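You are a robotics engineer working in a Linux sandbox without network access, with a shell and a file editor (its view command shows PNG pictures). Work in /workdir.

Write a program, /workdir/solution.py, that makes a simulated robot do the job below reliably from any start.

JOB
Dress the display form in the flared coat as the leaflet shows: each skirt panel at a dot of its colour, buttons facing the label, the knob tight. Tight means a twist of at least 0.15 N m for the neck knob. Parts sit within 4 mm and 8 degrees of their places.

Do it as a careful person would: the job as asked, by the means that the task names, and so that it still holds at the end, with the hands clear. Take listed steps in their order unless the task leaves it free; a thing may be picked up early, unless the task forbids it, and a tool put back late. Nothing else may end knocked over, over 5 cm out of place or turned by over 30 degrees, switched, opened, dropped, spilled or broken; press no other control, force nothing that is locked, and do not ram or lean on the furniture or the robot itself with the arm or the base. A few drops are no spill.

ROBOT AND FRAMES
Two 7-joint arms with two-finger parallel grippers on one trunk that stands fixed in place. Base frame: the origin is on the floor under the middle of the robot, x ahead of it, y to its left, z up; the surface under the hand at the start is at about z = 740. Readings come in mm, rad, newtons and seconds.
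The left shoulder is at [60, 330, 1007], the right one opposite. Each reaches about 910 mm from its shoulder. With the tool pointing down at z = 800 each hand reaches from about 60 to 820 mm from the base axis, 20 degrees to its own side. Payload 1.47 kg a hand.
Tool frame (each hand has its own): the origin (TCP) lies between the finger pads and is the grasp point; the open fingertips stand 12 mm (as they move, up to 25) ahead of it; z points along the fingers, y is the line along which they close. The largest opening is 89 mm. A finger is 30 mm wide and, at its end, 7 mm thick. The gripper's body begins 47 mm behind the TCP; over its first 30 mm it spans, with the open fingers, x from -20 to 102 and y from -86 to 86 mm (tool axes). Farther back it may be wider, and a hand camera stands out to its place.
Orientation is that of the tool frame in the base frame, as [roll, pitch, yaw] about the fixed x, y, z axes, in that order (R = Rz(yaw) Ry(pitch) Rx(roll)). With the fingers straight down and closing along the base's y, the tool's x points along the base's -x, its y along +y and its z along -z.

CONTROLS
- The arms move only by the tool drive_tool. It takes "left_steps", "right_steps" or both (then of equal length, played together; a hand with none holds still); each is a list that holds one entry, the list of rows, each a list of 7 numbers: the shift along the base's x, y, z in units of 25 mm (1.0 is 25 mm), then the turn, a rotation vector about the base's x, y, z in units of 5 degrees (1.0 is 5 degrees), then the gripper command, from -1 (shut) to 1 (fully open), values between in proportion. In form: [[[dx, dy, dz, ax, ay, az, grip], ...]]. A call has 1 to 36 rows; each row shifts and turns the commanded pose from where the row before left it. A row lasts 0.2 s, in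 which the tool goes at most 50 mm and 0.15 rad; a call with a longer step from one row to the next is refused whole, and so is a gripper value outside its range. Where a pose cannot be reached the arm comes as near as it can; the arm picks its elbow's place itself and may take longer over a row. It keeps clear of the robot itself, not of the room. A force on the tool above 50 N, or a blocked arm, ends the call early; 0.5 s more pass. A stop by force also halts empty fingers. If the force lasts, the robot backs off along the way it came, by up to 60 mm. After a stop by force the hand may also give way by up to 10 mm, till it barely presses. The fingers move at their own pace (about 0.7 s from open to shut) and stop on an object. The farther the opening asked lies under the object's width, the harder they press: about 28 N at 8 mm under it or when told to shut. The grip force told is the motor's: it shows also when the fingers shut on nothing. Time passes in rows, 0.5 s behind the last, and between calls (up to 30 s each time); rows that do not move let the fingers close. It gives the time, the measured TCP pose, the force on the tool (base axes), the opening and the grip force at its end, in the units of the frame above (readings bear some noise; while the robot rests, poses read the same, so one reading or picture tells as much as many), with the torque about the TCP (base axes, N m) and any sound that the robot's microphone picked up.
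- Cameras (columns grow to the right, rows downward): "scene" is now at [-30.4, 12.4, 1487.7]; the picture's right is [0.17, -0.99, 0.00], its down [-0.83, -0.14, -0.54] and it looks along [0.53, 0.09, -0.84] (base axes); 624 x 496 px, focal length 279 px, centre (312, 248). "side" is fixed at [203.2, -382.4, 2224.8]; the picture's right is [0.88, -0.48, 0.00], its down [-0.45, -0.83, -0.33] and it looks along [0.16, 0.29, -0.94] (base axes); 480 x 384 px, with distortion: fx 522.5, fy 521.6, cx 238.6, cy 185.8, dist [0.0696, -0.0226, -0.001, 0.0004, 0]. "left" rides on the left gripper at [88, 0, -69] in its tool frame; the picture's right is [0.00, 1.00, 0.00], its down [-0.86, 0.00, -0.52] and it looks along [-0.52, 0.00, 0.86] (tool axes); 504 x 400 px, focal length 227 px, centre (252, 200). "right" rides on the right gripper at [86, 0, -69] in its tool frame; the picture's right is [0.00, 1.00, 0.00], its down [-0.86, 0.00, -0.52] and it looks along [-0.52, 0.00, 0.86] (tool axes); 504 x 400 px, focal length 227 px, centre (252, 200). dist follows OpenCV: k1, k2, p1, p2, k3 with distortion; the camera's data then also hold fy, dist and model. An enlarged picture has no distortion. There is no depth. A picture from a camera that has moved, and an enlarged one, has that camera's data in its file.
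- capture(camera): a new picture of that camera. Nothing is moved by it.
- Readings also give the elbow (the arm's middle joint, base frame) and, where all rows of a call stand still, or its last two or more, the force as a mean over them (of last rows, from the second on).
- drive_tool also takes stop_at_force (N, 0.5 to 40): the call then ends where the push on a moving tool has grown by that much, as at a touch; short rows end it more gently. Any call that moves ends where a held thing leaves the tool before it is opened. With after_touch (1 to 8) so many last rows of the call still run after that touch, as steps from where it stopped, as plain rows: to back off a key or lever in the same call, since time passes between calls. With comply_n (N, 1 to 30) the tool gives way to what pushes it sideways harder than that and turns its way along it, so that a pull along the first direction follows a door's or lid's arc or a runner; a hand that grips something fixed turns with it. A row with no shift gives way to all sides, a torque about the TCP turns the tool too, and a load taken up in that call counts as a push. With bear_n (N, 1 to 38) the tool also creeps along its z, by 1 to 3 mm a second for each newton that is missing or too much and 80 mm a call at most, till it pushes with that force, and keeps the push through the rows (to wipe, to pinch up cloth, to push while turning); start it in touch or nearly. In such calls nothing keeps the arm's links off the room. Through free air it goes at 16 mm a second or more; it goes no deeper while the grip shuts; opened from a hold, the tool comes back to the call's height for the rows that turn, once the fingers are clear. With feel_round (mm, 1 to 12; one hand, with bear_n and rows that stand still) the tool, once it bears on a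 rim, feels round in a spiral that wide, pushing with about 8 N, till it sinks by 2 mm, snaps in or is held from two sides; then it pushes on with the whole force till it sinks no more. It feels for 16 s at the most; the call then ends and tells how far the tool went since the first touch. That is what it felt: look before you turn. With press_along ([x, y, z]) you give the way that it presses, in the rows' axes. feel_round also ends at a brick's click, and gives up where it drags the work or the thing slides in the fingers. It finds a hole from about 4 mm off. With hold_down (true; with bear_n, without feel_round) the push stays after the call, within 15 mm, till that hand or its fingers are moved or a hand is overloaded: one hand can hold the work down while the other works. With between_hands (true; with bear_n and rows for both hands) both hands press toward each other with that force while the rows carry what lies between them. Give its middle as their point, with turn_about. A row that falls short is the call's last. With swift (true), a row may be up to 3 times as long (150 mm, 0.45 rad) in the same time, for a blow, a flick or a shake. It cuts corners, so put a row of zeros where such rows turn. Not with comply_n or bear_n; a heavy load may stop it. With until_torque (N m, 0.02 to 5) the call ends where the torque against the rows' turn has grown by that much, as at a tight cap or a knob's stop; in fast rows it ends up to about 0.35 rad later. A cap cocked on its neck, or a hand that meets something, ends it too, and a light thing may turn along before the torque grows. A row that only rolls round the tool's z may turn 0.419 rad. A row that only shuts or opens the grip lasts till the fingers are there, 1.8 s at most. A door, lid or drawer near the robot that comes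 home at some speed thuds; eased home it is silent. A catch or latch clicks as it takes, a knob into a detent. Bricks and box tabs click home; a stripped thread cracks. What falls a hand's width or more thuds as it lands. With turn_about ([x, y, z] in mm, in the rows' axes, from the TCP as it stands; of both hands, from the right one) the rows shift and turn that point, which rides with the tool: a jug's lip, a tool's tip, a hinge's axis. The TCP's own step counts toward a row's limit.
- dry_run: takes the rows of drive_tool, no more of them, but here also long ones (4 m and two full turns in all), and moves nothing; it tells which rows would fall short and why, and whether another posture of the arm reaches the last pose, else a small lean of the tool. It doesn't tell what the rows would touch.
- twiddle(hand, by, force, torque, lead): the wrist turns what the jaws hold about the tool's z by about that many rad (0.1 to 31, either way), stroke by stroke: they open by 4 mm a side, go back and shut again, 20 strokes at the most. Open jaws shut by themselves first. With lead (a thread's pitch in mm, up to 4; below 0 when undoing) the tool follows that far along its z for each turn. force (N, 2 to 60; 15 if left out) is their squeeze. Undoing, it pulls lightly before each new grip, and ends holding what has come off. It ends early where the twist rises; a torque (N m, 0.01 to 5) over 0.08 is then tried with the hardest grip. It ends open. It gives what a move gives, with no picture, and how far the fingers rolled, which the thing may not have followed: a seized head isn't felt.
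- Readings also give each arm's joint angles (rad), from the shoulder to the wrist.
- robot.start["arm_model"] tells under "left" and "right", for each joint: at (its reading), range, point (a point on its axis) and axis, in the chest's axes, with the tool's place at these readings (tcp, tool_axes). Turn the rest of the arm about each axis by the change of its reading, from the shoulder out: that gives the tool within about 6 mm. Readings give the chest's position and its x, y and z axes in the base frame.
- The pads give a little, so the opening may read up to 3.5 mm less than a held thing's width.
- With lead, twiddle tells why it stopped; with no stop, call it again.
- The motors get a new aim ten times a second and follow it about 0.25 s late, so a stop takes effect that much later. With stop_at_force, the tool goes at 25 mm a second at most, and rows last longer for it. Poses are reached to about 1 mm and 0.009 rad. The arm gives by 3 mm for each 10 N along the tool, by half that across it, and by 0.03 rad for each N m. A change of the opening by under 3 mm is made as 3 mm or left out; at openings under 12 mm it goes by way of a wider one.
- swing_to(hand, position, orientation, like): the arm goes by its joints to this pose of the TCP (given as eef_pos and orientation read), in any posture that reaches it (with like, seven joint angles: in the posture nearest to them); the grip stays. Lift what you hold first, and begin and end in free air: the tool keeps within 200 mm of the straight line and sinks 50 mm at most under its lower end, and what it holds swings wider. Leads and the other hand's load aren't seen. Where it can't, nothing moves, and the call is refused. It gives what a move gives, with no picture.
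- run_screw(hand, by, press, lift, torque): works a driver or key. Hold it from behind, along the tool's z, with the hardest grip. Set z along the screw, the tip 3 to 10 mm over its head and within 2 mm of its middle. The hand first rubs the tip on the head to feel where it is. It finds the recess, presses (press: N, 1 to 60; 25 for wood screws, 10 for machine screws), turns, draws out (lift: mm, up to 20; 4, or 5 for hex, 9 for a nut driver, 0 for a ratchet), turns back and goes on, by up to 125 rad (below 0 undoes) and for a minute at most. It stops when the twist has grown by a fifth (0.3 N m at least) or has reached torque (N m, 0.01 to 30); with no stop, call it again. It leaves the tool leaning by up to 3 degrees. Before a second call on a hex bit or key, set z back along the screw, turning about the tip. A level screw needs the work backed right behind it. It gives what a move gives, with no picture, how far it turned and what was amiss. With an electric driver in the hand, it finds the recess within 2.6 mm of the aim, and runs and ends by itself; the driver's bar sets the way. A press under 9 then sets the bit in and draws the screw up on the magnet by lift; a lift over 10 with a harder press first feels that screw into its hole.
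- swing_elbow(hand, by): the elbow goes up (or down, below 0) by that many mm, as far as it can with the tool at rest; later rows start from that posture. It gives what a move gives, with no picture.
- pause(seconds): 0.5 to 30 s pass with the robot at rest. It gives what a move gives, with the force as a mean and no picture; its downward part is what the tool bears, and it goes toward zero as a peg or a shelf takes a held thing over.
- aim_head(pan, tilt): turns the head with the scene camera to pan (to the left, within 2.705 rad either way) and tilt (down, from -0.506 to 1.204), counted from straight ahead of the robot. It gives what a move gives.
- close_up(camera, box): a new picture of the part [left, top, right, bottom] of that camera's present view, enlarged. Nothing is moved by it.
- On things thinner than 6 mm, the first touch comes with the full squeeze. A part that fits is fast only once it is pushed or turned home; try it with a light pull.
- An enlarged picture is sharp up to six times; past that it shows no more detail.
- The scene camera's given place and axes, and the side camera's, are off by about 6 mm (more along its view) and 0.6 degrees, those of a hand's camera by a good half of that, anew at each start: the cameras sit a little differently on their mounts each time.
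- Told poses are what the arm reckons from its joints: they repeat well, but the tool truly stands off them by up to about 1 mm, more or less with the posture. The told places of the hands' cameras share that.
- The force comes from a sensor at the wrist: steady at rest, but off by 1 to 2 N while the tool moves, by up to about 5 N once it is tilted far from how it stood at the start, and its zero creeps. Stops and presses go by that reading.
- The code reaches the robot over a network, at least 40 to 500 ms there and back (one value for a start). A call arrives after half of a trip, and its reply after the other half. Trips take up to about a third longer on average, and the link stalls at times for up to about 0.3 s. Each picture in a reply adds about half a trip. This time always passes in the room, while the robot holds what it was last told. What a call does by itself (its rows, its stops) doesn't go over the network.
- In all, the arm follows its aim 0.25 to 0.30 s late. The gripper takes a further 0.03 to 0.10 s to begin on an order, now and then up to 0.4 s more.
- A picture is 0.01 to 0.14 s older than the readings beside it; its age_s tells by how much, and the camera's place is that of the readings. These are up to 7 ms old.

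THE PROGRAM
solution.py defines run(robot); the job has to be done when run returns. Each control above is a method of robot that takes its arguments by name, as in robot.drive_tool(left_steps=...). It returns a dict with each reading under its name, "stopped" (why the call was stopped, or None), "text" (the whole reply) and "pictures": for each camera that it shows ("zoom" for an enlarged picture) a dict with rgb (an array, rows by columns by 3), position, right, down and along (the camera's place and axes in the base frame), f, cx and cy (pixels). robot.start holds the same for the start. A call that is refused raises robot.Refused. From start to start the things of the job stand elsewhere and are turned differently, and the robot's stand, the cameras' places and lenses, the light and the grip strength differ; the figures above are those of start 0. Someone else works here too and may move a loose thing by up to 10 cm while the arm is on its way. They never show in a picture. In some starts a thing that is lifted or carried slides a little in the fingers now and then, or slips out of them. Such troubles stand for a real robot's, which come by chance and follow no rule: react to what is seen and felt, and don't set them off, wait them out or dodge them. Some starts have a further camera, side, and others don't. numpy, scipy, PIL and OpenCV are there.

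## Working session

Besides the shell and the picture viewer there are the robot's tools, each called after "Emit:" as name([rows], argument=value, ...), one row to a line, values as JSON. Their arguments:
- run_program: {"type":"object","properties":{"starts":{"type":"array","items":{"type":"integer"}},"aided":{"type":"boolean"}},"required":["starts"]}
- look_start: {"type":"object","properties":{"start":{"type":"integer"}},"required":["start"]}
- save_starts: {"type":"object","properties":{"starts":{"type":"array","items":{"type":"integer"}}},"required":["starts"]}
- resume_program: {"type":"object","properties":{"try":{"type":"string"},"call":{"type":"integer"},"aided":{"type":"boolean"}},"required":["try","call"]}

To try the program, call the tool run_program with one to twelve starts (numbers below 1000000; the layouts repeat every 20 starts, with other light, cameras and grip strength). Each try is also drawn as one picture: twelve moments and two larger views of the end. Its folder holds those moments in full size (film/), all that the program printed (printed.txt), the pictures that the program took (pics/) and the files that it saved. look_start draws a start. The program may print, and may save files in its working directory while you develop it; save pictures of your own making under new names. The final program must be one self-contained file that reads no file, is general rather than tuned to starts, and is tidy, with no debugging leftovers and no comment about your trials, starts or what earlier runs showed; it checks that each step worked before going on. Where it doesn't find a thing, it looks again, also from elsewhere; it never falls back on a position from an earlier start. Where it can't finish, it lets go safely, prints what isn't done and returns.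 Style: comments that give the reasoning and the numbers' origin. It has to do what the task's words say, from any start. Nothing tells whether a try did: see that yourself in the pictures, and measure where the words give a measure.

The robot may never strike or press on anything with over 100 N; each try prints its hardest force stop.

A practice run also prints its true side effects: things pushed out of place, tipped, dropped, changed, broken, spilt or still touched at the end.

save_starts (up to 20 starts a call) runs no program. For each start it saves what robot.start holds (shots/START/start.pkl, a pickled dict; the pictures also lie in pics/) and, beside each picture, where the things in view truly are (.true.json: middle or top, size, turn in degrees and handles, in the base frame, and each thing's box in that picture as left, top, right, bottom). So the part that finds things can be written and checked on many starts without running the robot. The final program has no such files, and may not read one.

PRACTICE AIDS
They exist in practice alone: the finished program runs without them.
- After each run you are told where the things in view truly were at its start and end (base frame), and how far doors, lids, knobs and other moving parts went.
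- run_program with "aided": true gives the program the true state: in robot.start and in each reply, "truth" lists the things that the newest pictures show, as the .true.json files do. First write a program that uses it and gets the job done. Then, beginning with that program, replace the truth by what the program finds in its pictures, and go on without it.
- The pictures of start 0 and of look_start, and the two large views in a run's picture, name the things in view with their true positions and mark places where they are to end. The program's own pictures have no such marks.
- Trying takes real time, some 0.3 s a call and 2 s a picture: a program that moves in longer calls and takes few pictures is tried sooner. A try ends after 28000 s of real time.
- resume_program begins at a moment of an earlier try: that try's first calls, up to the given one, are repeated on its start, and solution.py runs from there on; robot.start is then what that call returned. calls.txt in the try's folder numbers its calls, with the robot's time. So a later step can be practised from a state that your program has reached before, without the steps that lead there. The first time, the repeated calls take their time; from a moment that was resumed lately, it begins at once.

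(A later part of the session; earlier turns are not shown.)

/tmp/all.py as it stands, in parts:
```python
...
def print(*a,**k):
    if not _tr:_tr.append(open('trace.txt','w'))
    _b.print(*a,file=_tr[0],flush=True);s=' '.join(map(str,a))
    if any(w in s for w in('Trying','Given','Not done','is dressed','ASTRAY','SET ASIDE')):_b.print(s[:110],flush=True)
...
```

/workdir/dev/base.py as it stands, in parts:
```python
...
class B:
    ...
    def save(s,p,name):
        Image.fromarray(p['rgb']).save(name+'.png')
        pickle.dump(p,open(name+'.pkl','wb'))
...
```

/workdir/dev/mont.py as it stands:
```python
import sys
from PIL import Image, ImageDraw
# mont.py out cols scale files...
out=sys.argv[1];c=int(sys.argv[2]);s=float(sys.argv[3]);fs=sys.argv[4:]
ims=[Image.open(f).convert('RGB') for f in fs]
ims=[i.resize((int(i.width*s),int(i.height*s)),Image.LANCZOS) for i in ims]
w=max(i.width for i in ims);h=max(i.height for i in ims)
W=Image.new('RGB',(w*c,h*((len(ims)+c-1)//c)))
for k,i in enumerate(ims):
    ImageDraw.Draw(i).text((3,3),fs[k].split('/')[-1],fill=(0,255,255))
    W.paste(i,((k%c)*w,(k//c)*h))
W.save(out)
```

```bash
cd /workdir; cat src/e_world.py
```

```text
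# ---------------------------------------------------------------------------------------------
# The table and what is on it
# ---------------------------------------------------------------------------------------------

# How unsure a pose is before a fit: mm along x, y, z, then rad about them (or one figure for each three).
RESTING = (5, 5, 1.5, 0.02, 0.02, 0.15)
TIPPED = (5, 5, 4, 0.15, 0.15, 0.15)
SETTLED = (0.3, 0.006)
ASKEW = (10, 0.3)
MAT_THICKNESS = 9.0     # from the heights of things on it and beside it

# What a picture seems to show at one spot: the ways that a thing may lie there, the likeliest first.
Sighting = namedtuple("Sighting", "merit things view")


class Thing(Body):
    """A thing of the job. It lies by itself, or it rides on a carrier: an arm or another thing."""

    def __init__(self, kind, T):
        self.kind, self.shape = kind, kind.shape
        self.carrier, self.own = None, [Link(T)]
        self.rested = T                         # where it was before it was taken up
        self.seat, self.sits = None, False      # the seat that it was left in, and whether it sits well
        self.strayed = False                    # whether it has come to lie here by chance

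    @property
    def links(self):
        return (self.carrier.links if self.carrier else []) + self.own

    @property
    def middle(self):
        return apply(self.T, self.kind.middle)

    @property
    def corners(self):
        return apply(self.T, self.kind.skin[::len(self.kind.skin) // 150])

    def rides(self, other):
        """Whether it moves with the other, an arm or a thing."""
        return other is self or (self.carrier is not None and (
            self.carrier is other or (isinstance(self.carrier, Thing) and self.carrier.rides(other))))

    def put(self, T, carrier=None):
        self.carrier = carrier
        self.own = [Link(inv(chained(carrier.links)) @ T if carrier else T)]

    def loosen(self, sigma, frame=None):
        """Lets fits move it by about sigma in a frame's axes; by default, level ones at its middle."""
        frame = pose(self.middle) if frame is None else frame
        base = chained(self.carrier.links) if self.carrier else np.eye(4)
        self.own = [Link(inv(base) @ frame, sigma), Link(inv(frame) @ self.T)]
        return self

    def distance(self, points):
        return self.kind.bulk.distance(apply(inv(self.T), points))


class World:
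    """What is known of the table, and the looking by which it becomes known."""

    def __init__(self, rig):
        self.rig, self.arms = rig, list(rig.arms.values())
        self.things, self.form = [], None
        self.table = 740.0      # as the robot's description gives it, till the form has been measured
        self.mat, self.mat_half = None, None
        # The cameras' told places are off by about this much (mm, rad), says the robot's description.
        self.scene_camera = Link(camera_pose(rig.now["pictures"]["scene"]), (7.0, 0.011))
        for arm in self.arms:
            arm.mount = Link(arm.told_mount, (4.0, 0.007))
        self.casts = {}         # each camera's colour cast
        self.upset = False      # whether things may lie any way up
        # Till it has been seen, everything as high as the form may stand anywhere on the table.
        self.clutter = [Shape().box(320, 1300, -900, 900, 440, 1040)]

    def obstacles(self, but=None):
        """All that stands still, without one thing and what rides on it."""
        ground = [lambda points: points[..., 2] - self.table]
        if self.mat is not None:
            ground.append(block(self.mat @ shift(z=-20), np.r_[self.mat_half + 1.5, 20]))
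        standing = [t for t in self.things if not any(map(t.rides, (but, *self.arms)))]
        return ground + [t.distance for t in self.clutter + standing]

    def beyond_mat(self, points):
        """How far points lie outside the mat's outline; below zero inside it."""
        return (np.abs(apply(inv(self.mat), points)[..., :2]) - self.mat_half).max(-1)

    def over_table(self, point):
        """The table's front edge is near the mat's; to the sides and behind it reaches farther."""
        return self.beyond_mat(point) < 200 and apply(inv(self.mat), point)[0] > -self.mat_half[0] - 40

    def sunk(self, kind, T, doubt=0.0):
        """How far a thing at T would reach into the mat or the table, with the mat's edge in doubt by so much."""
        skin = apply(T, kind.skin)
        return np.max(self.table + MAT_THICKNESS * (self.beyond_mat(skin) < -doubt) - skin[:, 2])

    @staticmethod
    def raised(kind, T, rise, eye):
        """T, moved along the line of sight till it lies so much higher."""
        ray = apply(T, kind.middle) - eye
        return pose(rise * ray / ray[2]) @ T

    # --- pictures

    def blockers(self):
        """What may block a camera's sight: the things, and last the arms."""
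        return self.things + [Body(Balls(np.vstack([arm.balls() for arm in self.arms])))]

    def photo(self, arm, points=None, margin=10.0):
        """A picture from an arm's camera, or without an arm from the head's, enlarged to show the
        points with a margin (mm) round them."""
        name = arm.name if arm else "scene"
        # Calibrated on the form alone, the head's camera stays some mm off elsewhere, picture by picture.
        head = Link(self.scene_camera.T, (1.5, 0.002)) if self.scene_camera.sigma is None else self.scene_camera
        links = arm.links + [arm.mount] if arm else [head]
        whole = self.rig.robot.start["pictures"][name]
        size = np.array(whole["rgb"].shape[1::-1])
        c = apply(inv(chained(links)), np.zeros((0, 3)) if points is None else points)
        c = c[c[:, 2] > 30]
        share = 1.0
        if len(c):
            pixels = np.clip(whole["f"] * c[:, :2] / c[:, 2:] + [whole["cx"], whole["cy"]], 0, size)
            extent = np.ptp(pixels, axis=0) + 2 * margin * whole["f"] / np.median(c[:, 2])
            share = max(1 / 6, *(extent / size))     # it is sharp up to six times
        if share > 0.9:
            picture = self.rig.call("capture", camera=name)["pictures"][name]
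        else:
            corner = np.clip((pixels.min(0) + pixels.max(0) - share * size) / 2, 0, (1 - share) * size)
            box = [int(v) for v in (*corner, *(corner + share * size))]
            picture = self.rig.call("close_up", camera=name, box=box)["pictures"]["zoom"]
        if name not in self.casts:
            # Each camera's first picture shows the mat, the greenest thing by far.
            tint = tints(cv2.blur(picture["rgb"], (5, 5))[::2, ::2]).reshape(-1, 3)
            tint = tint[tint[:, 2] > 3.6]
            self.casts[name] = np.median(tint[tint[:, 0] < np.percentile(tint[:, 0], 1.5) + 0.06], 0) - MAT_TINT
        return View(picture, links, self.blockers(), self.casts[name])

    def park(self, arm):
        if np.abs(arm.q - Arm.REST).max() > 0.5 or gap(arm.tool, arm.tool_at(Arm.REST))[0] > 40:
            arm.swing(Arm.REST, self.obstacles())

    def vantage(self, arm, centre, distance, directions, sights=None, rolls=range(0, 360, 40)):
        """Brings an arm's camera to look at centre from the best of these directions that it can
        reach, and tells whether it has. Of the points in sights, most must then be in view."""
        obstacles, options = self.obstacles(), []
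        held = [t.distance for t in self.things if t.carrier is arm.other]
        blockers = [b for b in self.things if b.carrier is not arm] + [Body(Balls(arm.other.balls()))]
        for rank, direction in enumerate(directions):
            eye = centre + distance * direction
            if sights is not None:
                hidden = [b.shape.hides(apply(inv(b.T), sights), apply(inv(b.T), eye)) for b in blockers]
                if np.any(hidden, 0).mean() > 0.3:
                    continue
            camera = pose(eye, axes(-direction, np.cross(Z + 1e-3 * X, direction)))
            for roll in rolls:
                # The fingers fill the picture's lower part, so centre is put a little above its middle.
                T = camera @ turn(Z, roll * DEG) @ turn(X, -0.15) @ inv(arm.mount.T)
                hand = placed(np.vstack([hand_balls(arm.width), arm.load]), T)
                if clearance(hand, obstacles + held) > 20:
                    options += [(cost + 0.4 * rank, q) for q, cost in arm.best_postures(T, obstacles + held, arm.q)]
            if options and min(o[0] for o in options) < 2.5 + 0.4 * rank:
                break
        for _, q in sorted(options, key=lambda o: o[0])[:3]:
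            with suppress(Failed):
                arm.swing(q, obstacles + held)
                return True
        return False

    def overlook(self, centre, distance, elevations, avoid=None):
        """Has the nearer hand that can look at a spot, from the side of its shoulder if possible, and
        from well off the direction avoid. Gives the arm, or None."""
        for arm in sorted(self.arms, key=lambda a: np.linalg.norm(a.shoulder - centre)):
            if len(arm.load):
                continue
            home = np.arctan2(*(arm.shoulder - centre)[1::-1])
            directions = [heading(home + a * DEG, e * DEG) for e in elevations for a in (0, 45, -45, 90, -90)]
            directions = [d for d in directions if avoid is None or d @ avoid < np.cos(35 * DEG)]
            self.park(arm.other)
            if self.vantage(arm, centre, distance, directions, centre + ring(15, 12, n=6)):
                return arm
        return None

    # --- finding things

    def ways_to_lie(self, kind, T, eye):
        """A pose found at the mat's level may truly be on the mat, beside it, or tipped over its edge."""
        middle = apply(T, kind.middle)
        beyond = self.beyond_mat(middle)
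        outward = unit([self.beyond_mat(middle + d) - beyond for d in np.eye(3)])
        tipped = -8 < beyond < kind.radius and kind not in (FORM, RACK)
        ways = []
        for angle in (0, 12, 22, 32) if tipped else (0,):
            U = pose(middle) @ turn(np.cross(Z, outward), angle * DEG) @ pose(-middle) @ T
            ways.append((self.raised(kind, U, self.sunk(kind, U), eye), TIPPED if tipped or T[2, 2] < 0.3 else RESTING))
        return ways

    @staticmethod
    def colour_share(thing, view):
        """The share of a thing's visible surface that has the right colour; small marks count for more."""
        skin, colours = (a[::len(a) // 800] for a in (thing.kind.skin, thing.kind.colours))
        likeness, seen = view.colours(apply(thing.T, skin), thing)
        seen &= ~thing.shape.hides(skin, apply(inv(thing.T), view.T[:3, 3])) & (colours != ANY)
        # Points that crowd together in the picture, as on a surface seen edge-on, count as one.
        cells = np.round(view.project(apply(thing.T, skin)) / (4 * view.scale(thing.middle))) @ [1, 1e4]
        _, cell = np.unique(cells, return_inverse=True)
        weight = seen / np.maximum(np.bincount(cell, seen), 1)[cell]
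        weight /= np.sqrt(np.bincount(colours, weight, 6) + 1)[colours]
        return weight @ likeness[np.arange(len(skin)), colours] / (weight.sum() + 1e-9)

    def merit(self, thing, views, doubt, free=None):
        """Fits a thing, with what rides on it, to pictures. Gives the share of the edges that were found,
        less where the colours are wrong. A true fit has about 0.9, a false one under 0.6."""
        riders = [t for t in self.things if t.rides(thing) and t is not thing]
        pairs = [(view, t) for t in [thing] + riders for view in views]
        shares, counts = np.array(fit(pairs, doubt, 5, free)).T
        # Seen from above, the sheen on the disc's polished top takes up to half of its colour.
        enough = 0.4 if thing.kind is DISC and thing in self.things else 0.7
        shares *= [min(1.0, self.colour_share(t, view) / enough) for view, t in pairs]
        return shares @ counts / max(counts.sum(), 25)

    @staticmethod
    def evidence(merit, thing, views):
        """The plain back of a panel fits the outline of its front as well, so of two fits the better is
        the one that explains more edges. The way that a thing lies in the kit is a little likelier."""
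        count = sum(len(view.outline(thing)[0]) for view in views)
        return (merit - 0.3) * count ** 0.4 * (1.1 if thing.kind.lying(thing.T) is thing.kind.rests[0] else 1)

    def taken(self, kind, T):
        """Whether a thing that is known already fills that place."""
        return any(np.mean(t.distance(apply(T, kind.skin[::20])) < 0) > 0.3
                   or (t.kind is kind and max(gap(t.T, T) / np.array([6, 8 * DEG])) < 1) for t in self.things)

    def guesses(self, kind, view, centres, half):
        """Poses that the colours round these spots suggest, the best first. At first, things are taken to
        lie as in the kit, except the bodice, which easily falls over."""
        rests = kind.rests if self.upset or kind is BODICE else kind.rests[:1]
        found = [g for c in centres for g in colour_search(view, kind, rests, np.r_[c[:2], self.mat[2, 3]], half)]
        return [T for _, T in sorted(found, key=lambda g: -g[0])]

    def sighting(self, kind, view, spot):
        """Fits a kind of thing to the picture at one spot, in each way that it can lie."""
        tried, fits = [], []
        for T in self.guesses(kind, view, [spot], 25):
            alike = [U for U in tried if kind.lying(U) is kind.lying(T)]
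            if len(alike) < 3 and all(max(gap(T, U) * np.array([1, kind.radius])) > 15 for U in alike):
                tried.append(T)
                for U, sigma in self.ways_to_lie(kind, T, view.T[:3, 3]):
                    thing = Thing(kind, U).loosen(sigma)
                    slide(view, thing, thing.own[0], 5)
                    fits.append((self.merit(thing, [view], 4), thing))
        fits.sort(key=lambda f: -self.evidence(*f, [view]))
        return Sighting(fits[0][0] if fits else 0, [thing for _, thing in fits[:5]], view)

    def sightings(self, kind, view, centres, half, count=1):
        """Looks for so many things of a kind in a picture, round these spots. Gives all that may be one."""
        tried, found = [], []
        for T in self.guesses(kind, view, centres, half):
            spot = apply(T, kind.middle)
            if all(np.linalg.norm(spot - s) > 30 for s in tried) and self.over_table(spot) and not self.taken(kind, T):
                tried.append(spot)
                found.append(self.sighting(kind, view, spot))
                if len(found) >= count + 6 or sum(s.merit > 0.86 for s in found) >= count:
                    break
        return [s for s in found if s.merit > 0.3]

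    def second_look(self, sighting):
        """Looks at the spot from nearby and from another side. Two pictures also give the pose of a thing
        that leans on something: the best fit so far is jolted and fitted again. Gives the thing, or None."""
        kind, spot, views = sighting.things[0].kind, sighting.things[0].middle, [sighting.view]
< truncated lines 269-292 >
..."Looks for a thing at about one of these poses, whatever holds it up there. Gives it, or None."""
        things, fits = [Thing(kind, T).loosen(TIPPED) for T in poses], []
        corners = np.vstack([thing.corners for thing in things])
        view = self.photo(self.overlook(corners.mean(0), 300, (55, 70, 40)), corners, 35)
        for thing in sorted(things, key=lambda t: -self.colour_share(t, view))[:12]:
            slide(view, thing, thing.own[0], 8)
            merit = self.merit(thing, [view], 4)
            if merit > 0.35 and not self.taken(kind, thing.T):
                fits.append((merit, thing))
        fits.sort(key=lambda f: -self.evidence(*f, [view]))
        return self.second_look(Sighting(fits[0][0], [thing for _, thing in fits[:5]], view)) if fits else None

    def leaning(self, kind, near):
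        """The poses in which a long thing that has slid down one side of the form may stand against it, with
        its foot on the base or the mat. Each is tilted till its upper part touches."""
        coat = [t.distance for t in self.things if t.rides(self.form)]
        side = np.arctan2(*apply(inv(self.form.T), near)[1::-1])
        for stance in kind.stances:
            upper = np.array([(*p, 0) for p in kind.hull if apply(stance, p)[2] > 20])
            tilts = np.array([turn(Y, -a * DEG) @ stance for a in range(8, 70)])
            for a in range(-48, 49, 4):
                for radius, z in ((90, 0), (99, 0), (105, -BASE), (114, -BASE), (126, -BASE), (140, -BASE)):
                    poses = self.form.T @ turn(Z, side + a * DEG) @ shift(radius, 0, z) @ tilts
                    yield poses[np.argmax(clearance(placed(upper, poses), coat) < 0.5)]

    def tiles(self, rows, columns):
        """Spots spread over the mat and the table beside and behind it."""
        x, y = self.mat_half
        return [apply(self.mat, (u, v, 0)) for u in np.linspace(-x - 30, x + 130, 2 * rows + 1)[1::2]
                for v in np.linspace(-y - 170, y + 170, 2 * columns + 1)[1::2]]

    def search(self, kinds, near=None):
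        """Finds one thing for each entry of kinds and adds it to the things: first with the head's camera,
        then from above with a hand's, and then once more from a lower angle. Gives the kinds not found."""
        missing = list(kinds)

        def add(thing, views):
            if thing and not self.taken(thing.kind, thing.T):
                thing.put(thing.T)
                missing.remove(thing.kind)
                for things in (self.things, *(view.blockers for view in views)):
                    things.append(thing)

        def look(pictures, half):
            views, doubtful = [view for view, _ in pictures], []
            for kind in dict.fromkeys(missing):
                seen = [s for view, centres in pictures
                        for s in self.sightings(kind, view, centres, half, missing.count(kind))]
                for sighting in sorted(seen, key=lambda s: -s.merit):
                    # One picture will do for a thing that lies untouched, the way that the kit is laid out.
                    thing = sighting.things[0]
                    plain = near is None and sighting.merit > 0.74 and kind.lying(thing.T) is kind.rests[0]
                    if plain and kind in missing:
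                        add(thing, views)
                    else:
                        doubtful.append(sighting)
            looks = len(missing) + 1
            for sighting in sorted(doubtful, key=lambda s: -s.merit):
                thing = sighting.things[0]
                if looks and thing.kind in missing and not self.taken(thing.kind, thing.T):
                    looks -= 1
                    add(self.second_look(sighting), views)

        tiles = np.array(self.tiles(2, 4))
        if near is None:
            for arm in self.arms:
                self.park(arm)
            halves = tiles[[0, 1, 4, 5]], tiles[[2, 3, 6, 7]]
            look([(self.photo(None, centres, 170), centres) for centres in halves], 160)
            spots = sorted(tiles, key=lambda c: (c[0] > self.mat[0, 3], -abs(c[1] - self.mat[1, 3])))
        else:
            spots = [np.r_[near[:2], self.mat[2, 3]]] + sorted(tiles, key=lambda c: np.linalg.norm(c - near))
        self.upset = True
        for elevations in ((80, 60), (50, 35)):
            for centre in spots:
                if missing and (arm := self.overlook(centre, 380, elevations)):
                    look([(self.photo(arm, centre + ring(210, 0, n=8)), [centre])], 175)
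        return missing

    # --- the first look round

    def find_mat(self, view):
        """The mat is the largest green patch at the table's height, within 850 mm of a point ahead."""
        grid = survey_grid(np.array([600, 0, self.table + MAT_THICKNESS]), 340, 2.5)
        likeness, _ = view.colours(grid)
        green = np.uint8(view.inside(view.project(grid)) & (likeness[..., GREEN] > 0.5))
        _, labels, stats, _ = cv2.connectedComponentsWithStats(cv2.morphologyEx(green, cv2.MORPH_OPEN, np.ones((3, 3))))
        if len(stats) < 2 or stats[1:, 4].max() < 10000:
            raise Failed("the mat is not to be seen")
        (x, y), sides, angle = cv2.minAreaRect(np.float32(grid[labels == 1 + stats[1:, 4].argmax(), :2]))
        quarters = round(angle / 90)
        self.mat = shift(x, y, grid[0, 0, 2]) @ turn(Z, (angle - 90 * quarters) * DEG)
        self.mat_half = np.roll(sides, quarters) / 2 + 1

    def find_form(self):
        """Finds the form, and by seeing it from several sides, how the cameras really sit on their mounts."""
        overview = self.photo(None, apply(self.mat, rectangle(-200, 200, -260, 260, 100)), 60)
        seen = self.sightings(FORM, overview, self.tiles(2, 4)[1:3] + self.tiles(2, 4)[5:7], 160)
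        if not seen:
            raise Failed("the display form is not to be seen")
        form = max(seen, key=lambda s: s.merit).things[0]
        self.form, self.things = form, [form]
        # From here on the unseen things are taken to be as high as the sleeve stand, and the leaflet behind.
        self.clutter = [Shape().box(-600, 600, -900, 900, -125, 125, T=self.mat)
                        .box(self.mat_half[0], 600, -400, 400, 0, 250, T=self.mat)
                        .loft(ring(130, 0), ring(40, 290), T=form.T)]
        centre, views = apply(form.T, (0, 0, 100)), []
        for arm in self.arms:
            self.park(arm.other)
            home, rolls = np.arctan2(*(arm.shoulder - centre)[1::-1]), np.arange(0, 360, 30)
            for swing, elevation in ((-45, 35), (35, 40), (0, 70), (0, 45)):
                directions = [heading(home + (arm.side * -swing + a) * DEG, (elevation + e) * DEG)
                              for a, e in ((0, 0), (15, 8), (-15, 8), (0, 16))]
                # The last view is taken with the hand rolled a quarter turn from the one before.
                if (swing, elevation) == (0, 45) and views:
                    level = axes(-directions[0], np.cross(Z, directions[0]))
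                    roll = yaw_of(level.T @ views[-1].T[:3, :3]) / DEG
                    rolls = roll + np.array([70, 100, -70, -100])
                if self.vantage(arm, centre, 340, directions, rolls=rolls):
                    views.append(self.photo(arm, form.corners, 35))
            if sum(v.links[-1] is arm.mount for v in views) < 3:
                raise Failed(f"the {arm.name} hand cannot look at the form")
        tries, start = [], form.T
        for yaw in np.arange(0, FACE, 6 * DEG):
            form.put(start @ turn(Z, yaw))
            form.loosen((20, 20, 10, 0.005, 0.005, 0.1))
            tries.append((home_in(views[0], form, form.own[0], 30), form.T))
        form.put(upright(max(tries, key=lambda t: t[0])[1]))
        form.loosen((30, 30, 10, 0.001, 0.001, 0.1))
        pairs = [(view, form) for view in views + [overview]]
        for doubt in (22, 8):
            # Each view is first laid on the form by itself; the joint fit then shares out its error.
            for view, _ in pairs:
                link = view.links[0]
                firm, link.sigma = link.sigma, np.repeat((15, 0.012), 3)
                home_in(view, form, link, doubt)
                link.sigma = firm
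            fit(pairs, 1.5)
        self.read_marks(views)
        shares = [share for share, _ in fit(pairs, 1.0)]
        if np.median(shares) < 0.6:
            raise Failed("the form does not fit its pictures")
        for arm in self.arms:
            arm.mount = Link(arm.mount.T)
        self.scene_camera = Link(self.scene_camera.T)
        self.table = form.T[2, 3] - BASE - MAT_THICKNESS

    def find_form_again(self, doubt):
        """The form, with all that is on it, has been moved by up to doubt (mm) and may have turned."""
        for arm in self.arms:
            if not len(arm.load):
                self.park(arm)
        form = self.form
        view = self.photo(None, form.corners, 30 + doubt)

        def stand(T):
            form.put(pose((*T[:2, 3], self.table + MAT_THICKNESS + BASE)) @ turn(Z, yaw_of(T)))
            form.loosen((10, 10, 0.5, 0.002, 0.002, 0.1), form.T)

        def tried(T):
            stand(T)
            slide(view, form, form.own[0], 22)
            stand(form.T)
            return self.merit(form, [view], 4, form.own[:1]), form.T

        start, steps = form.T, survey_grid(np.zeros(3), int(doubt / 33), 36.0).reshape(-1, 3)
        _, T = max((tried(pose(step) @ start) for step in steps), key=lambda t: t[0])
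        # The coat can look alike from several faces; a larger turn is believed only if it fits clearly better.
        merit, T = max((tried(pose(T[:3, 3], start[:3, :3]) @ turn(Z, a * DEG)) for a in range(-176, 180, 8)),
                       key=lambda t: t[0] - 0.05 * (gap(start, t[1])[1] / FACE) ** 0.5)
        stand(T if merit > 0.55 else start)
        if merit <= 0.55:
            raise Failed("the form is not to be found again")

    def base_views(self):
        """Pictures of the form's base: one from the head, and as long as more are asked for, from all round."""
        rim = apply(self.form.T, ring(100, -8))
        for arm in self.arms:
            self.park(arm)
        yield self.photo(None, rim)
        for azimuth in (180, 120, 240, 60, 300, 0):
            arm = self.arms[azimuth >= 180]
            self.park(arm.other)
            directions = [heading((azimuth + a) * DEG, e * DEG) for e in (40, 55) for a in (0, 30, -30)]
            if self.vantage(arm, rim.mean(0) + 70 * heading(azimuth * DEG), 280, directions):
                yield self.photo(arm, rim)

    def read_marks(self, views):
        """Turns the form's x axis to the gold label on its rim, and reads which faces have the red dots."""
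        def shown(points, weights):
            """The mean of a mix of tints over the pictures that show these points."""
            samples = (v.surface(self.form, points) for v in views)
            values = np.concatenate([tint[seen] @ weights for tint, seen in samples])
            return values.mean() if len(values) >= len(points) else np.nan

        # The label is yellower and lighter than the dark wood of the rim.
        rim = np.array([100.5 * heading(a * DEG) + z * Z for a in range(-13, 14, 2) for z in (-5, -8, -11)])
        for view in self.base_views():
            views = views + [view]
            gold = np.array([shown(apply(turn(Z, k * FACE), rim), (0, 1, 0.5)) for k in range(10)])
            if np.nanmax(gold) > np.nanmedian(gold) + 0.14:
                break
        else:
            raise Failed("the FRONT label is not to be seen")
        self.form.put(self.form.T @ turn(Z, np.nanargmax(gold) * FACE))
        self.form.loosen((30, 30, 10, 0.001, 0.001, 0.1))
        dots = np.array([dot(k) for k in range(10)])
        first = int(shown(dots[1::2], (1, 0, 0)) > shown(dots[0::2], (1, 0, 0)))
        self.faces = {RED: range(first, 10, 2), PALE: range(1 - first, 10, 2)}

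    def find_clutter(self):
        """What else stands on the table: a heap of red cloth, and behind the mat the printed leaflet."""
        for arm in self.arms:
            self.park(arm)
        view = self.photo(None, np.array(self.tiles(2, 4)[4:]), 200)
        self.clutter = []
        grid = survey_grid(self.mat[:3, 3], 200, 4.0)
        likeness, seen = view.colours(grid)
        red = cv2.morphologyEx(np.uint8(seen & (likeness[..., RED] > 0.5)), cv2.MORPH_OPEN, np.ones((5, 5)))
        _, labels, stats, _ = cv2.connectedComponentsWithStats(cv2.morphologyEx(red, cv2.MORPH_CLOSE, np.ones((5, 5))))
        for k in 1 + np.flatnonzero(stats[1:, 4] > 300):
            # The cloth is a dome about 70 mm high within its outline.
            outline = cv2.approxPolyDP(cv2.convexHull(np.float32(grid[labels == k, :2])), 3, True)[:, 0]
            foot = np.column_stack([outline, np.full(len(outline), self.table)])
            self.clutter.append(Shape().loft(foot, 0.75 * foot + 0.25 * foot.mean(0) + 75 * Z))
        tries, shape = [], leaflet_shape()
        for y in range(-240, 241, 80):
            for yaw in range(-24, 25, 8):
                guess = self.mat @ shift(self.mat_half[0] + 80, y, -MAT_THICKNESS) @ turn(Z, yaw * DEG)
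                card = Body(shape, Link(guess, (60, 60, 0.5, 0.002, 0.02, 0.1)))
                slide(view, card, card.links[0], 55)
                share, count = fit([(view, card)], 14, free=card.links)[0]
                tries.append(((share - 0.5) * count, share, card.T))
        _, share, T = max(tries, key=lambda t: t[0])
        # If it is not to be made out, all of the strip behind the mat is avoided.
        half, T = (214, T) if share > 0.6 else (400, self.mat @ shift(self.mat_half[0], 0, -MAT_THICKNESS))
        wedge = rectangle(-8, 260, -half, half, 0), rectangle(150, 260, -half, half, 260)
        self.clutter.append(Shape().loft(*wedge, T=T))

    def survey(self):
        """Finds the mat, the form, each part of the kit, and what else is in the arms' way."""
        for arm in self.arms:       # first well above all that may stand on the table
            arm.move(shift(z=max(0.0, 1130 - arm.tool[2, 3])) @ arm.tool)
        for arm in sorted(self.arms, key=lambda a: -a.side * a.tool[1, 3]):
            self.park(arm)
        self.find_mat(self.photo(None))
        self.find_form()
        for arm in self.arms:
            self.park(arm)
        self.find_mat(self.photo(None, apply(self.mat, rectangle(*np.outer(self.mat_half, (-1, 1)).ravel(), 0)), 40))
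        missing = self.search([RACK, *[PANELS[RED]] * 5, *[PANELS[PALE]] * 5, BELT, BODICE, COLLAR, DISC, KNOB])
        if missing:
            raise Failed("not to be found: " + ", ".join(kind.name for kind in missing))
        rack = self.of(RACK)[0]
        rack.shape = RACK.bulk
        self.things += [Thing(SLEEVE, rack.T @ hook) for hook in HOOKS]
        self.find_clutter()

    def of(self, kind):
        return [t for t in self.things if t.kind is kind]
```

```bash
cd /workdir; for d in runs/046_*; do echo == $d; cat $d/printed.txt | cut -c1-200; ls $d; ls $d/pics | tail -30 | tr '\n' ' '; done
```

```text
== runs/046_start127
dropped A False
inspect red panel False [-3.4  0.4  6.9]
dropped B False
Looking again: the form has gone astray.
Looking again: the red panel has gone astray.
Given up: the red panel is not to be found again.
Not done: 5 x red panel, 5 x cream panel, 1 x belt, 1 x bodice, 2 x sleeve, 1 x collar, 1 x neck disc, 1 x knob.
calls.txt
film
film.png
pics
printed.txt
solution.py
150_zoom.json 150_zoom.png 153_zoom.json 153_zoom.png 156_zoom.json 156_zoom.png 158_zoom.json 158_zoom.png 163_zoom.json 163_zoom.png 167_zoom.json 167_zoom.png 172_zoom.json 172_zoom.png 177_zoom.json 177_zoom.png 184_zoom.json 184_zoom.png 189_zoom.json 189_zoom.png 192_zoom.json 192_zoom.png 196_zoom.json 196_zoom.png 198_zoom.json 198_zoom.png 202_zoom.json 202_zoom.png 207_zoom.json 207_zoom.png == runs/046_start185
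dropped A False
inspect red panel True [-0.4 -0.3 -0.6]
dropped B False
Looking again: the form has gone astray.
Looking again: the red panel has gone astray.
found [554. 270. 766.] None
Looking again: the red panel has gone astray.
Given up: the red panel is not to be found again.
Not done: 4 x red panel, 5 x cream panel, 1 x belt, 1 x bodice, 2 x sleeve, 1 x collar, 1 x neck disc, 1 x knob.
calls.txt
film
film.png
pics
printed.txt
solution.py
181_zoom.json 181_zoom.png 184_zoom.json 184_zoom.png 189_zoom.json 189_zoom.png 194_zoom.json 194_zoom.png 196_zoom.json 196_zoom.png 202_zoom.json 202_zoom.png 205_zoom.json 205_zoom.png 207_zoom.json 207_zoom.png 209_zoom.json 209_zoom.png 212_zoom.json 212_zoom.png 215_zoom.json 215_zoom.png 217_zoom.json 217_zoom.png 223_zoom.json 223_zoom.png 227_zoom.json 227_zoom.png 229_zoom.json 229_zoom.png == runs/046_start49
dropped A False
inspect red panel True [-0.6 -0.  -0.1]
dropped B False
Looking again: the form has gone astray.
Looking again: the red panel has gone astray.
Given up: the red panel is not to be found again.
Not done: 4 x red panel, 5 x cream panel, 1 x belt, 1 x bodice, 2 x sleeve, 1 x collar, 1 x neck disc, 1 x knob.
calls.txt
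film
film.png
pics
printed.txt
solution.py
161_zoom.json 161_zoom.png 166_zoom.json 166_zoom.png 169_zoom.json 169_zoom.png 172_zoom.json 172_zoom.png 175_zoom.json 175_zoom.png 178_zoom.json 178_zoom.png 185_zoom.json 185_zoom.png 189_zoom.json 189_zoom.png 195_zoom.json 195_zoom.png 200_zoom.json 200_zoom.png 206_zoom.json 206_zoom.png 212_zoom.json 212_zoom.png 219_zoom.json 219_zoom.png 221_zoom.json 221_zoom.png 224_zoom.json 224_zoom.png == runs/046_start68
dropped A False
inspect red panel False [-3.5  0.1  6.6]
dropped B False
Looking again: the form has gone astray.
Looking again: the red panel has gone astray.
Given up: the red panel is not to be found again.
Not done: 5 x red panel, 5 x cream panel, 1 x belt, 1 x bodice, 2 x sleeve, 1 x collar, 1 x neck disc, 1 x knob.
calls.txt
film
film.png
pics
printed.txt
solution.py
150_zoom.json 150_zoom.png 154_zoom.json 154_zoom.png 156_zoom.json 156_zoom.png 159_zoom.json 159_zoom.png 161_zoom.json 161_zoom.png 167_zoom.json 167_zoom.png 169_zoom.json 169_zoom.png 177_zoom.json 177_zoom.png 179_zoom.json 179_zoom.png 184_zoom.json 184_zoom.png 186_zoom.json 186_zoom.png 191_zoom.json 191_zoom.png 193_zoom.json 193_zoom.png 196_zoom.json 196_zoom.png 200_zoom.json 200_zoom.png 
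```

```bash
cd /workdir; sed -n 262,296p src/e_world.py; cut -c1-150 runs/046_start49/calls.txt | sed -n 120,190p
```

```text
                    break
        return [s for s in found if s.merit > 0.3]

    def second_look(self, sighting):
        """Looks at the spot from nearby and from another side. Two pictures also give the pose of a thing
        that leans on something: the best fit so far is jolted and fitted again. Gives the thing, or None."""
        kind, spot, views = sighting.things[0].kind, sighting.things[0].middle, [sighting.view]
        for distance in (230, 320, 410):
            if arm := self.overlook(spot, distance, (55, 70, 40), avoid=unit(views[0].T[:3, 3] - spot)):
                break
        else:
            return None
        views.append(self.photo(arm, spot + ring(kind.radius, 0, n=8), 35))
        guesses = [thing.T for thing in sighting.things + self.sighting(kind, views[1], spot).things]
        rng, best = np.random.default_rng(0), (-np.inf, 0, None)
        for i in range(len(guesses) + 50):
            if i < len(guesses):
                thing = Thing(kind, guesses[i]).loosen(TIPPED)
            elif best[1] < 0.84:
                T = (best[2].T if i % 2 else guesses[rng.integers(len(guesses))]) @ pose(kind.middle)
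                T = T @ pose(rng.normal(0, 6, 3), spin(rng.normal(0, 10 / kind.radius, 3))) @ pose(-kind.middle)
                thing = Thing(kind, T).loosen(ASKEW)
                slide(views[i // 2 % 2], thing, thing.own[0], 8)
            else:
                break
            merit = self.merit(thing, views, 6) - max(0.0, self.sunk(kind, thing.T, 6) - 4) / 20
            best = max(best, (self.evidence(merit, thing, views), merit, thing), key=lambda b: b[0])
        return Thing(kind, best[2].T) if best[1] > 0.68 and not self.taken(kind, best[2].T) else None

    def look_at(self, kind, poses):
        """Looks for a thing at about one of these poses, whatever holds it up there. Gives it, or None."""
        things, fits = [Thing(kind, T).loosen(TIPPED) for T in poses], []
        corners = np.vstack([thing.corners for thing in things])
        view = self.photo(self.overlook(corners.mean(0), 300, (55, 70, 40)), corners, 35)
        for thing in sorted(things, key=lambda t: -self.colour_share(t, view))[:12]:
120 272.9 s swing_to
121 274.7 s swing_to
122 276.4 s swing_to
123 279.0 s swing_to
124 281.3 s swing_to
125 281.5 s close_up
126 284.8 s swing_to
127 287.0 s swing_to
128 288.8 s swing_to
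129 291.4 s swing_to
130 291.5 s close_up
131 294.1 s swing_to
132 296.6 s swing_to
133 298.6 s swing_to
134 300.5 s swing_to
135 300.7 s close_up
136 303.1 s swing_to
137 306.0 s swing_to
138 310.6 s swing_to
139 310.8 s close_up
140 315.0 s swing_to
141 319.4 s swing_to
142 319.6 s close_up
143 323.8 s swing_to
144 326.9 s swing_to
145 327.1 s close_up
146 336.1 s swing_to
147 336.4 s close_up
148 345.3 s swing_to
149 345.5 s close_up
150 353.1 s swing_to
151 355.6 s swing_to
152 357.5 s swing_to
153 360.0 s swing_to
154 361.7 s swing_to
155 363.5 s swing_to
156 363.6 s close_up
157 367.0 s swing_to
158 369.9 s swing_to
159 370.1 s close_up
160 377.6 s swing_to
161 379.4 s swing_to
162 381.8 s swing_to
163 384.8 s swing_to
164 385.0 s close_up
165 389.2 s swing_to
166 391.5 s swing_to
167 394.1 s swing_to
168 396.5 s swing_to
169 396.7 s close_up
170 400.3 s swing_to
171 402.5 s swing_to
172 405.0 s swing_to
173 407.4 s swing_to
174 407.6 s close_up
175 410.7 s swing_to
176 413.9 s swing_to
177 417.3 s swing_to
178 419.1 s swing_to
179 420.7 s swing_to
180 420.9 s close_up
181 423.3 s swing_to
182 425.1 s swing_to
183 427.5 s swing_to
184 429.9 s swing_to
185 432.1 s swing_to
186 432.3 s close_up
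187 440.8 s swing_to
188 441.0 s close_up
189 448.9 s swing_to
190 450.7 s swing_to
```

```bash
cd /workdir; cat dev/mk.sh; cat dev/off.py | head -80; cat dev/rec.py; cat dev/dbg.py; cat dev/t10.py
```

```text
#!/bin/bash
# mk.sh letters tail-file...
cd /workdir; L=$1; shift
: > solution.py
for f in src/*.py; do b=$(basename $f); if [[ $L == *${b:0:1}* ]]; then cat $f >> solution.py; printf '\n\n' >> solution.py; fi; done
cat "$@" >> solution.py
"""offline world from a checkpoint"""
import sys,subprocess,types,pickle,glob
sys.path.insert(0,'/workdir/dev')
src=''.join(open(f).read()+'\n\n' for f in sorted(glob.glob('/workdir/src/*.py')))+open('/workdir/dev/rec.py').read()+open('/workdir/dev/dbg.py').read()
open('/tmp/all.py','w').write(src);exec(compile(src,'/tmp/all.py','exec'))
class Dummy:
    start={};Refused=KeyError
def ck(path):
    return restore(Dummy(),path if path[0]=='/' else '/workdir/runs/'+path)
import pickle,time as _time
from PIL import Image
np.set_printoptions(precision=2,suppress=True,linewidth=170)
class Recorder:
    """logs every call so that a run can be replayed offline"""
    def __init__(s,robot):
        s.r=robot;s.start=robot.start;s.Refused=robot.Refused;s.f=open('log.pkl','wb');pickle.dump(s.pack(robot.start),s.f);s.n=0
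    def pack(s,r):
        r=dict(r);r['pictures']={k:{**p,'rgb':cv2.imencode('.png',p['rgb'])[1]} for k,p in r.get('pictures',{}).items()};return r
    def __getattr__(s,name):
        def f(**k):
            s.n+=1
            try:r=getattr(s.r,name)(**k)
            except s.Refused as e:
                s.n-=1;pickle.dump((name,k,str(e)),s.f);s.f.flush();raise
            pickle.dump((name,k,s.pack(r)),s.f);s.f.flush();return r
        return f
import builtins as _b
_tr=[]
def print(*a,**k):
    if not _tr:_tr.append(open('trace.txt','w'))
    _b.print(*a,file=_tr[0],flush=True);s=' '.join(map(str,a))
    if any(w in s for w in('Trying','Given','Not done','is dressed','ASTRAY','SET ASIDE')):_b.print(s[:110],flush=True)
# dev hooks: overlays, checkpoints, timing
import os,glob
_n=[0]
def _draw(view,bodies):
    im=view.rgb.copy()
    for b,col in bodies:
        for u in view.outline(b,4)[1].round().astype(int):im[u[1],u[0]]=col
    return im
def _save(self,name,views,main):
    w=self.world;ims=[_draw(v,[(t,(0,255,255) if t in main else (0,255,0)) for t in w.things]) for v in views]
    W=np.zeros((500,sum(i.shape[1] for i in ims),3),np.uint8);x=0
    for i in ims:W[:i.shape[0],x:x+i.shape[1]]=i[:500];x+=i.shape[1]
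    Image.fromarray(W).save(f'o{self.rig.robot.n:04d}_{name}.jpg',quality=88)
def _wrap(cls,name,after):
    f=getattr(cls,name)
    def g(self,*a,**k):
        r=f(self,*a,**k);after(self,r,*a,**k);return r
    setattr(cls,name,g)
def _p(self,*a):print(f'[{self.rig.robot.n} {self.rig.now["time"]:.0f}s]',*a,flush=True)
def _tw(T):t=twist(T);t[3:]/=DEG;return t.round(1)
_refit=Dresser.refit
def refit(self,thing,views,*a,**k):
    T0=thing.T;r=_refit(self,thing,views,*a,**k)
    self._v=views
    if not getattr(self,'_rev',0) or r<.6:_p(self,'refit',thing.kind.name,round(r,2),len(views),'moved',_tw(inv(T0)@thing.T))
    if thing.carrier is None or r<.7:_save(self,'refit',views,[thing])
    return r
Dresser.refit=refit
def _sight(self,r,arm,thing,seat):
    _p(self,'  sight',_tw(inv(seat.base.T@seat.T)@thing.T),'F',arm.reading('contact_force').round(1),'w',arm.width);_save(self,'sight',self._v,[thing])
_wrap(Dresser,'sight',_sight)
def _insp(self,r,arm,thing):
    _p(self,'INSPECT',thing.kind.name,r,_tw(inv(thing.seat.base.T@thing.seat.T)@thing.T),'form',self.world.form.T[:3,3].round(1),round(yaw_of(self.world.form.T)/DEG,1));_save(self,'inspect',self._v,[thing])
_wrap(Dresser,'inspect',_insp)
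def _take(self,r,st,**k):
    g=st.grip;_p(self,'take',st.stop.thing.kind.name,st.arm.name,r,'cost',round(st.cost,1),'grip',[i for i,h in enumerate(GRIPS[st.stop.thing.kind]) if h.T is g.T],'w',st.arm.width,'F',st.arm.reading('contact_force').round(1))
_wrap(Dresser,'clasp',_take)
def _drive(self,r,*a,**k):
    if not r:print(f'[{self.rig.robot.n}]    stopped:',self.rig.now['stopped'][11:75],self.reading('contact_force').round(1),flush=True)
_wrap(Arm,'drive',_drive)
KINDS={k.name:k for k in [FORM,*PANELS.values(),BELT,BODICE,SLEEVE,RACK,COLLAR,DISC,KNOB]}
def checkpoint(d,name=''):
    w=d.world;ix=lambda c:None if c is None else c.name if isinstance(c,Arm) else w.things.index(c)
    S=dict(things=[(t.kind.name,t.T,ix(t.carrier),t.seat and (ix(t.seat.base),t.seat.T)) for t in w.things],clutter=[c.__dict__ for c in w.clutter],
      w={k:getattr(w,k) for k in('table','mat','mat_half','casts','faces')},scene=w.scene_camera.prior,arms={a.name:(a.mount.T,a.order,a.load,a.aim) for a in w.arms},
      start=Recorder.pack(None,d.rig.robot.start),now={k:v for k,v in d.rig.now.items() if k!='pictures'},extra={k:v for k,v in d.__dict__.items() if isinstance(v,np.ndarray)})
    pickle.dump(S,open(f'ck{d.rig.robot.n:04d}.pkl','wb'));_p(d,'checkpoint',name,round(_time.time()-_T0))
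def restore(robot,path):
    S=pickle.load(open(path,'rb'));st=S['start'];st['pictures']={k:{**p,'rgb':cv2.imdecode(p['rgb'],1)} for k,p in st['pictures'].items()}
    live=robot.start;robot.start=st;robot.n=int(path[-8:-4]);d=Job(robot);w=d.world;d.rig.now.update(S['now']);d.rig.now.update({k:v for k,v in live.items() if k!='pictures'})
    w.upset=True;w.__dict__.update(S['w']);d.__dict__.update(S['extra']);w.scene_camera=Link(S['scene']);w.clutter=[]
    for c in S['clutter']:s=Shape();s.__dict__.update(c);w.clutter.append(s)
    for a in w.arms:m,a.order,a.load,a.aim=S['arms'][a.name];a.mount=Link(m)
    w.things=[Thing(KINDS[k],T) for k,T,_,_ in S['things']];w.form=w.things[0]
    for t,(k,T,c,seat) in zip(w.things,S['things']):
        if c is not None:t.put(T,d.rig.arms[c] if isinstance(c,str) else w.things[c])
        if c==0:t.loosen(SETTLED,T)
        if seat:t.seat=Seat(w.things[seat[0]],seat[1]);t.sits=True
        if t.kind is RACK:t.shape=RACK.bulk
    return d
_T0=_time.time()

def _ck(self,r,*a):
    if not any(len(a.load) for a in self.world.arms):checkpoint(self)
_wrap(Job,'deliver',_ck)
_wrap(Job,'move_form',lambda self,r,a,p:_p(self,'FORM turned',round(a/DEG),self.world.form.T[:3,3].round(1),round(yaw_of(self.world.form.T)/DEG,1)))
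_wrap(Job,'lay_down',lambda self,r,st,t:_p(self,'LAID',t.kind.name,t.middle.round(0),t.carrier))
_wrap(World,'survey',lambda self,r:print('survey',[(t.kind.name[:5],*t.middle.round(0).tolist()) for t in self.things if t.kind not in PANELS.values()],round(_time.time()-_T0)))
_fa=Job.find_again
def find_again(self,t):
    _p(self,'ASTRAY',t.kind.name,t.middle.round(0),t.carrier and getattr(t.carrier,'name','on form'));checkpoint(self);_fa(self,t)
    n=self.world.things[-1];_p(self,'FOUND',n.kind.name,n.middle.round(0),'up',n.T[2,:3].round(2));checkpoint(self)
Job.find_again=find_again
_sw=Arm.swing
def swing(self,goal,obs):
    q=self.q;_sw(self,goal,obs)
    if len(self.load):print('   carried: strays(direct)',round(self.strays(q,goal)),'dq',np.abs(goal-q).sum().round(1))
Arm.swing=swing
def _off(self,r,thing,views):
    if getattr(self,'_rev',0):_p(self,'  review',thing.kind.name,round(r,2),_tw(inv(thing.seat.base.T@thing.seat.T)@thing.T),len(views))
_wrap(Dresser,'off_seat',_off)
_rv=Dresser.review
def review(self,kinds):
    self._rev=1
    try:_rv(self,kinds)
    finally:self._rev=0
    _save(self,'review',self._v,[]);checkpoint(self,'review')
Dresser.review=review
_call=Rig.call
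def call(self,c,**k):
    r=_call(self,c,**k)
    if c=='twiddle':print(f'[{self.robot.n}] twiddle',k['by'],r['fingers rolled'],r['strokes'],r['stopped'],r[k['hand']+'_eef_pos'],flush=True)
    return r
Rig.call=call
_wrap(Job,'set_aside',lambda self,r,t:_p(self,'SET ASIDE',t.kind.name))
def _sl(self,r,s):
    t=s.things[0];print(f'[{self.rig.robot.n}] second look',t.kind.name,round(s.merit,2),t.middle.round(0),t.T[2,:3].round(2),'->',r and (r.middle.round(0),r.T[2,:3].round(2)),self._m[-1:],len(self._m))
    if r:_save(types.SimpleNamespace(world=types.SimpleNamespace(things=self.things+[r]),rig=self.rig),'second',self._vs,[r])
import types
_me=World.merit
def merit(self,thing,views,doubt,free=None):
    r=_me(self,thing,views,doubt,free);self._vs=views
    if len(views)==1:self._m=[]
    else:self._m=sorted(getattr(self,'_m',[])+[round(r,2)])
    return r
World.merit=merit
_wrap(World,'second_look',_sl)
_run=run
def run(robot):_run(Recorder(robot))
```

```bash
cd /workdir; cut -c1-150 runs/046_start49/calls.txt | sed -n 75,122p | tr '\n' ';'; echo; ls runs/046_start49/pics/*.png | xargs -n1 basename | tr '\n' ' '
```

```text
75 189.0 s drive_tool;76 189.2 s close_up;77 189.5 s close_up;78 191.8 s swing_to;79 194.8 s swing_to;80 194.9 s close_up;81 195.2 s close_up;82 198.7 s drive_tool;83 199.8 s drive_tool;84 201.5 s drive_tool;85 202.6 s drive_tool;86 203.7 s drive_tool;87 206.3 s drive_tool;88 206.5 s close_up;89 206.8 s close_up;90 211.3 s swing_to;91 213.7 s swing_to;92 216.0 s swing_to;93 216.2 s close_up;94 216.5 s close_up;95 218.6 s drive_tool;96 220.9 s drive_tool;97 222.2 s drive_tool;98 224.8 s drive_tool;99 225.0 s close_up;100 225.3 s close_up;101 232.8 s swing_to;102 234.1 s swing_to;103 235.3 s swing_to;104 237.1 s swing_to;105 238.7 s swing_to;106 238.8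 s close_up;107 242.2 s drive_tool;108 243.4 s drive_tool;109 244.9 s drive_tool;110 246.3 s drive_tool;111 246.4 s close_up;112 259.6 s drive_tool;113 260.9 s swing_to;114 263.8 s swing_to;115 265.1 s swing_to;116 265.3 s close_up;117 267.6 s swing_to;118 267.8 s close_up;119 271.1 s swing_to;120 272.9 s swing_to;121 274.7 s swing_to;122 276.4 s swing_to;
000_left.png 000_right.png 000_scene.png 000_side.png 008_scene.png 009_zoom.png 014_zoom.png 021_zoom.png 023_zoom.png 027_zoom.png 034_zoom.png 037_zoom.png 040_zoom.png 042_zoom.png 046_zoom.png 047_zoom.png 048_zoom.png 049_zoom.png 052_zoom.png 056_zoom.png 060_zoom.png 064_zoom.png 069_zoom.png 074_zoom.png 079_zoom.png 083_zoom.png 088_zoom.png 089_zoom.png 095_zoom.png 096_zoom.png 099_zoom.png 100_zoom.png 108_zoom.png 109_zoom.png 114_zoom.png 115_zoom.png 121_zoom.png 122_zoom.png 129_zoom.png 134_zoom.png 140_zoom.png 142_zoom.png 150_zoom.png 156_zoom.png 161_zoom.png 166_zoom.png 169_zoom.png 172_zoom.png 175_zoom.png 178_zoom.png 185_zoom.png 189_zoom.png 195_zoom.png 200_zoom.png 206_zoom.png 212_zoom.png 219_zoom.png 221_zoom.png 224_zoom.png 
```

```bash
cd /workdir; P=runs/046_start49/pics; python3 dev/mont.py /tmp/m.png 3 1.0 $P/109_zoom.png $P/114_zoom.png $P/115_zoom.png $P/121_zoom.png $P/122_zoom.png $P/129_zoom.png $P/134_zoom.png $P/140_zoom.png $P/142_zoom.png; python3 -c "
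from PIL import Image;im=Image.open('/tmp/m.png');print(im.size);im.thumbnail((1600,1600));im.save('/tmp/m.png')"; cat $P/134_zoom.json
```

```text
(1872, 1488)
{"position": [-22.4, -0.8, 1496.0], "right": [-0.0107, -0.9999, 0.0], "down": [-0.7796, 0.0083, -0.6262], "along": [0.6262, -0.0067, -0.7797], "f": 893.8, "cx": 371.3, "cy": 336.9, "age_s": 0.024}
```

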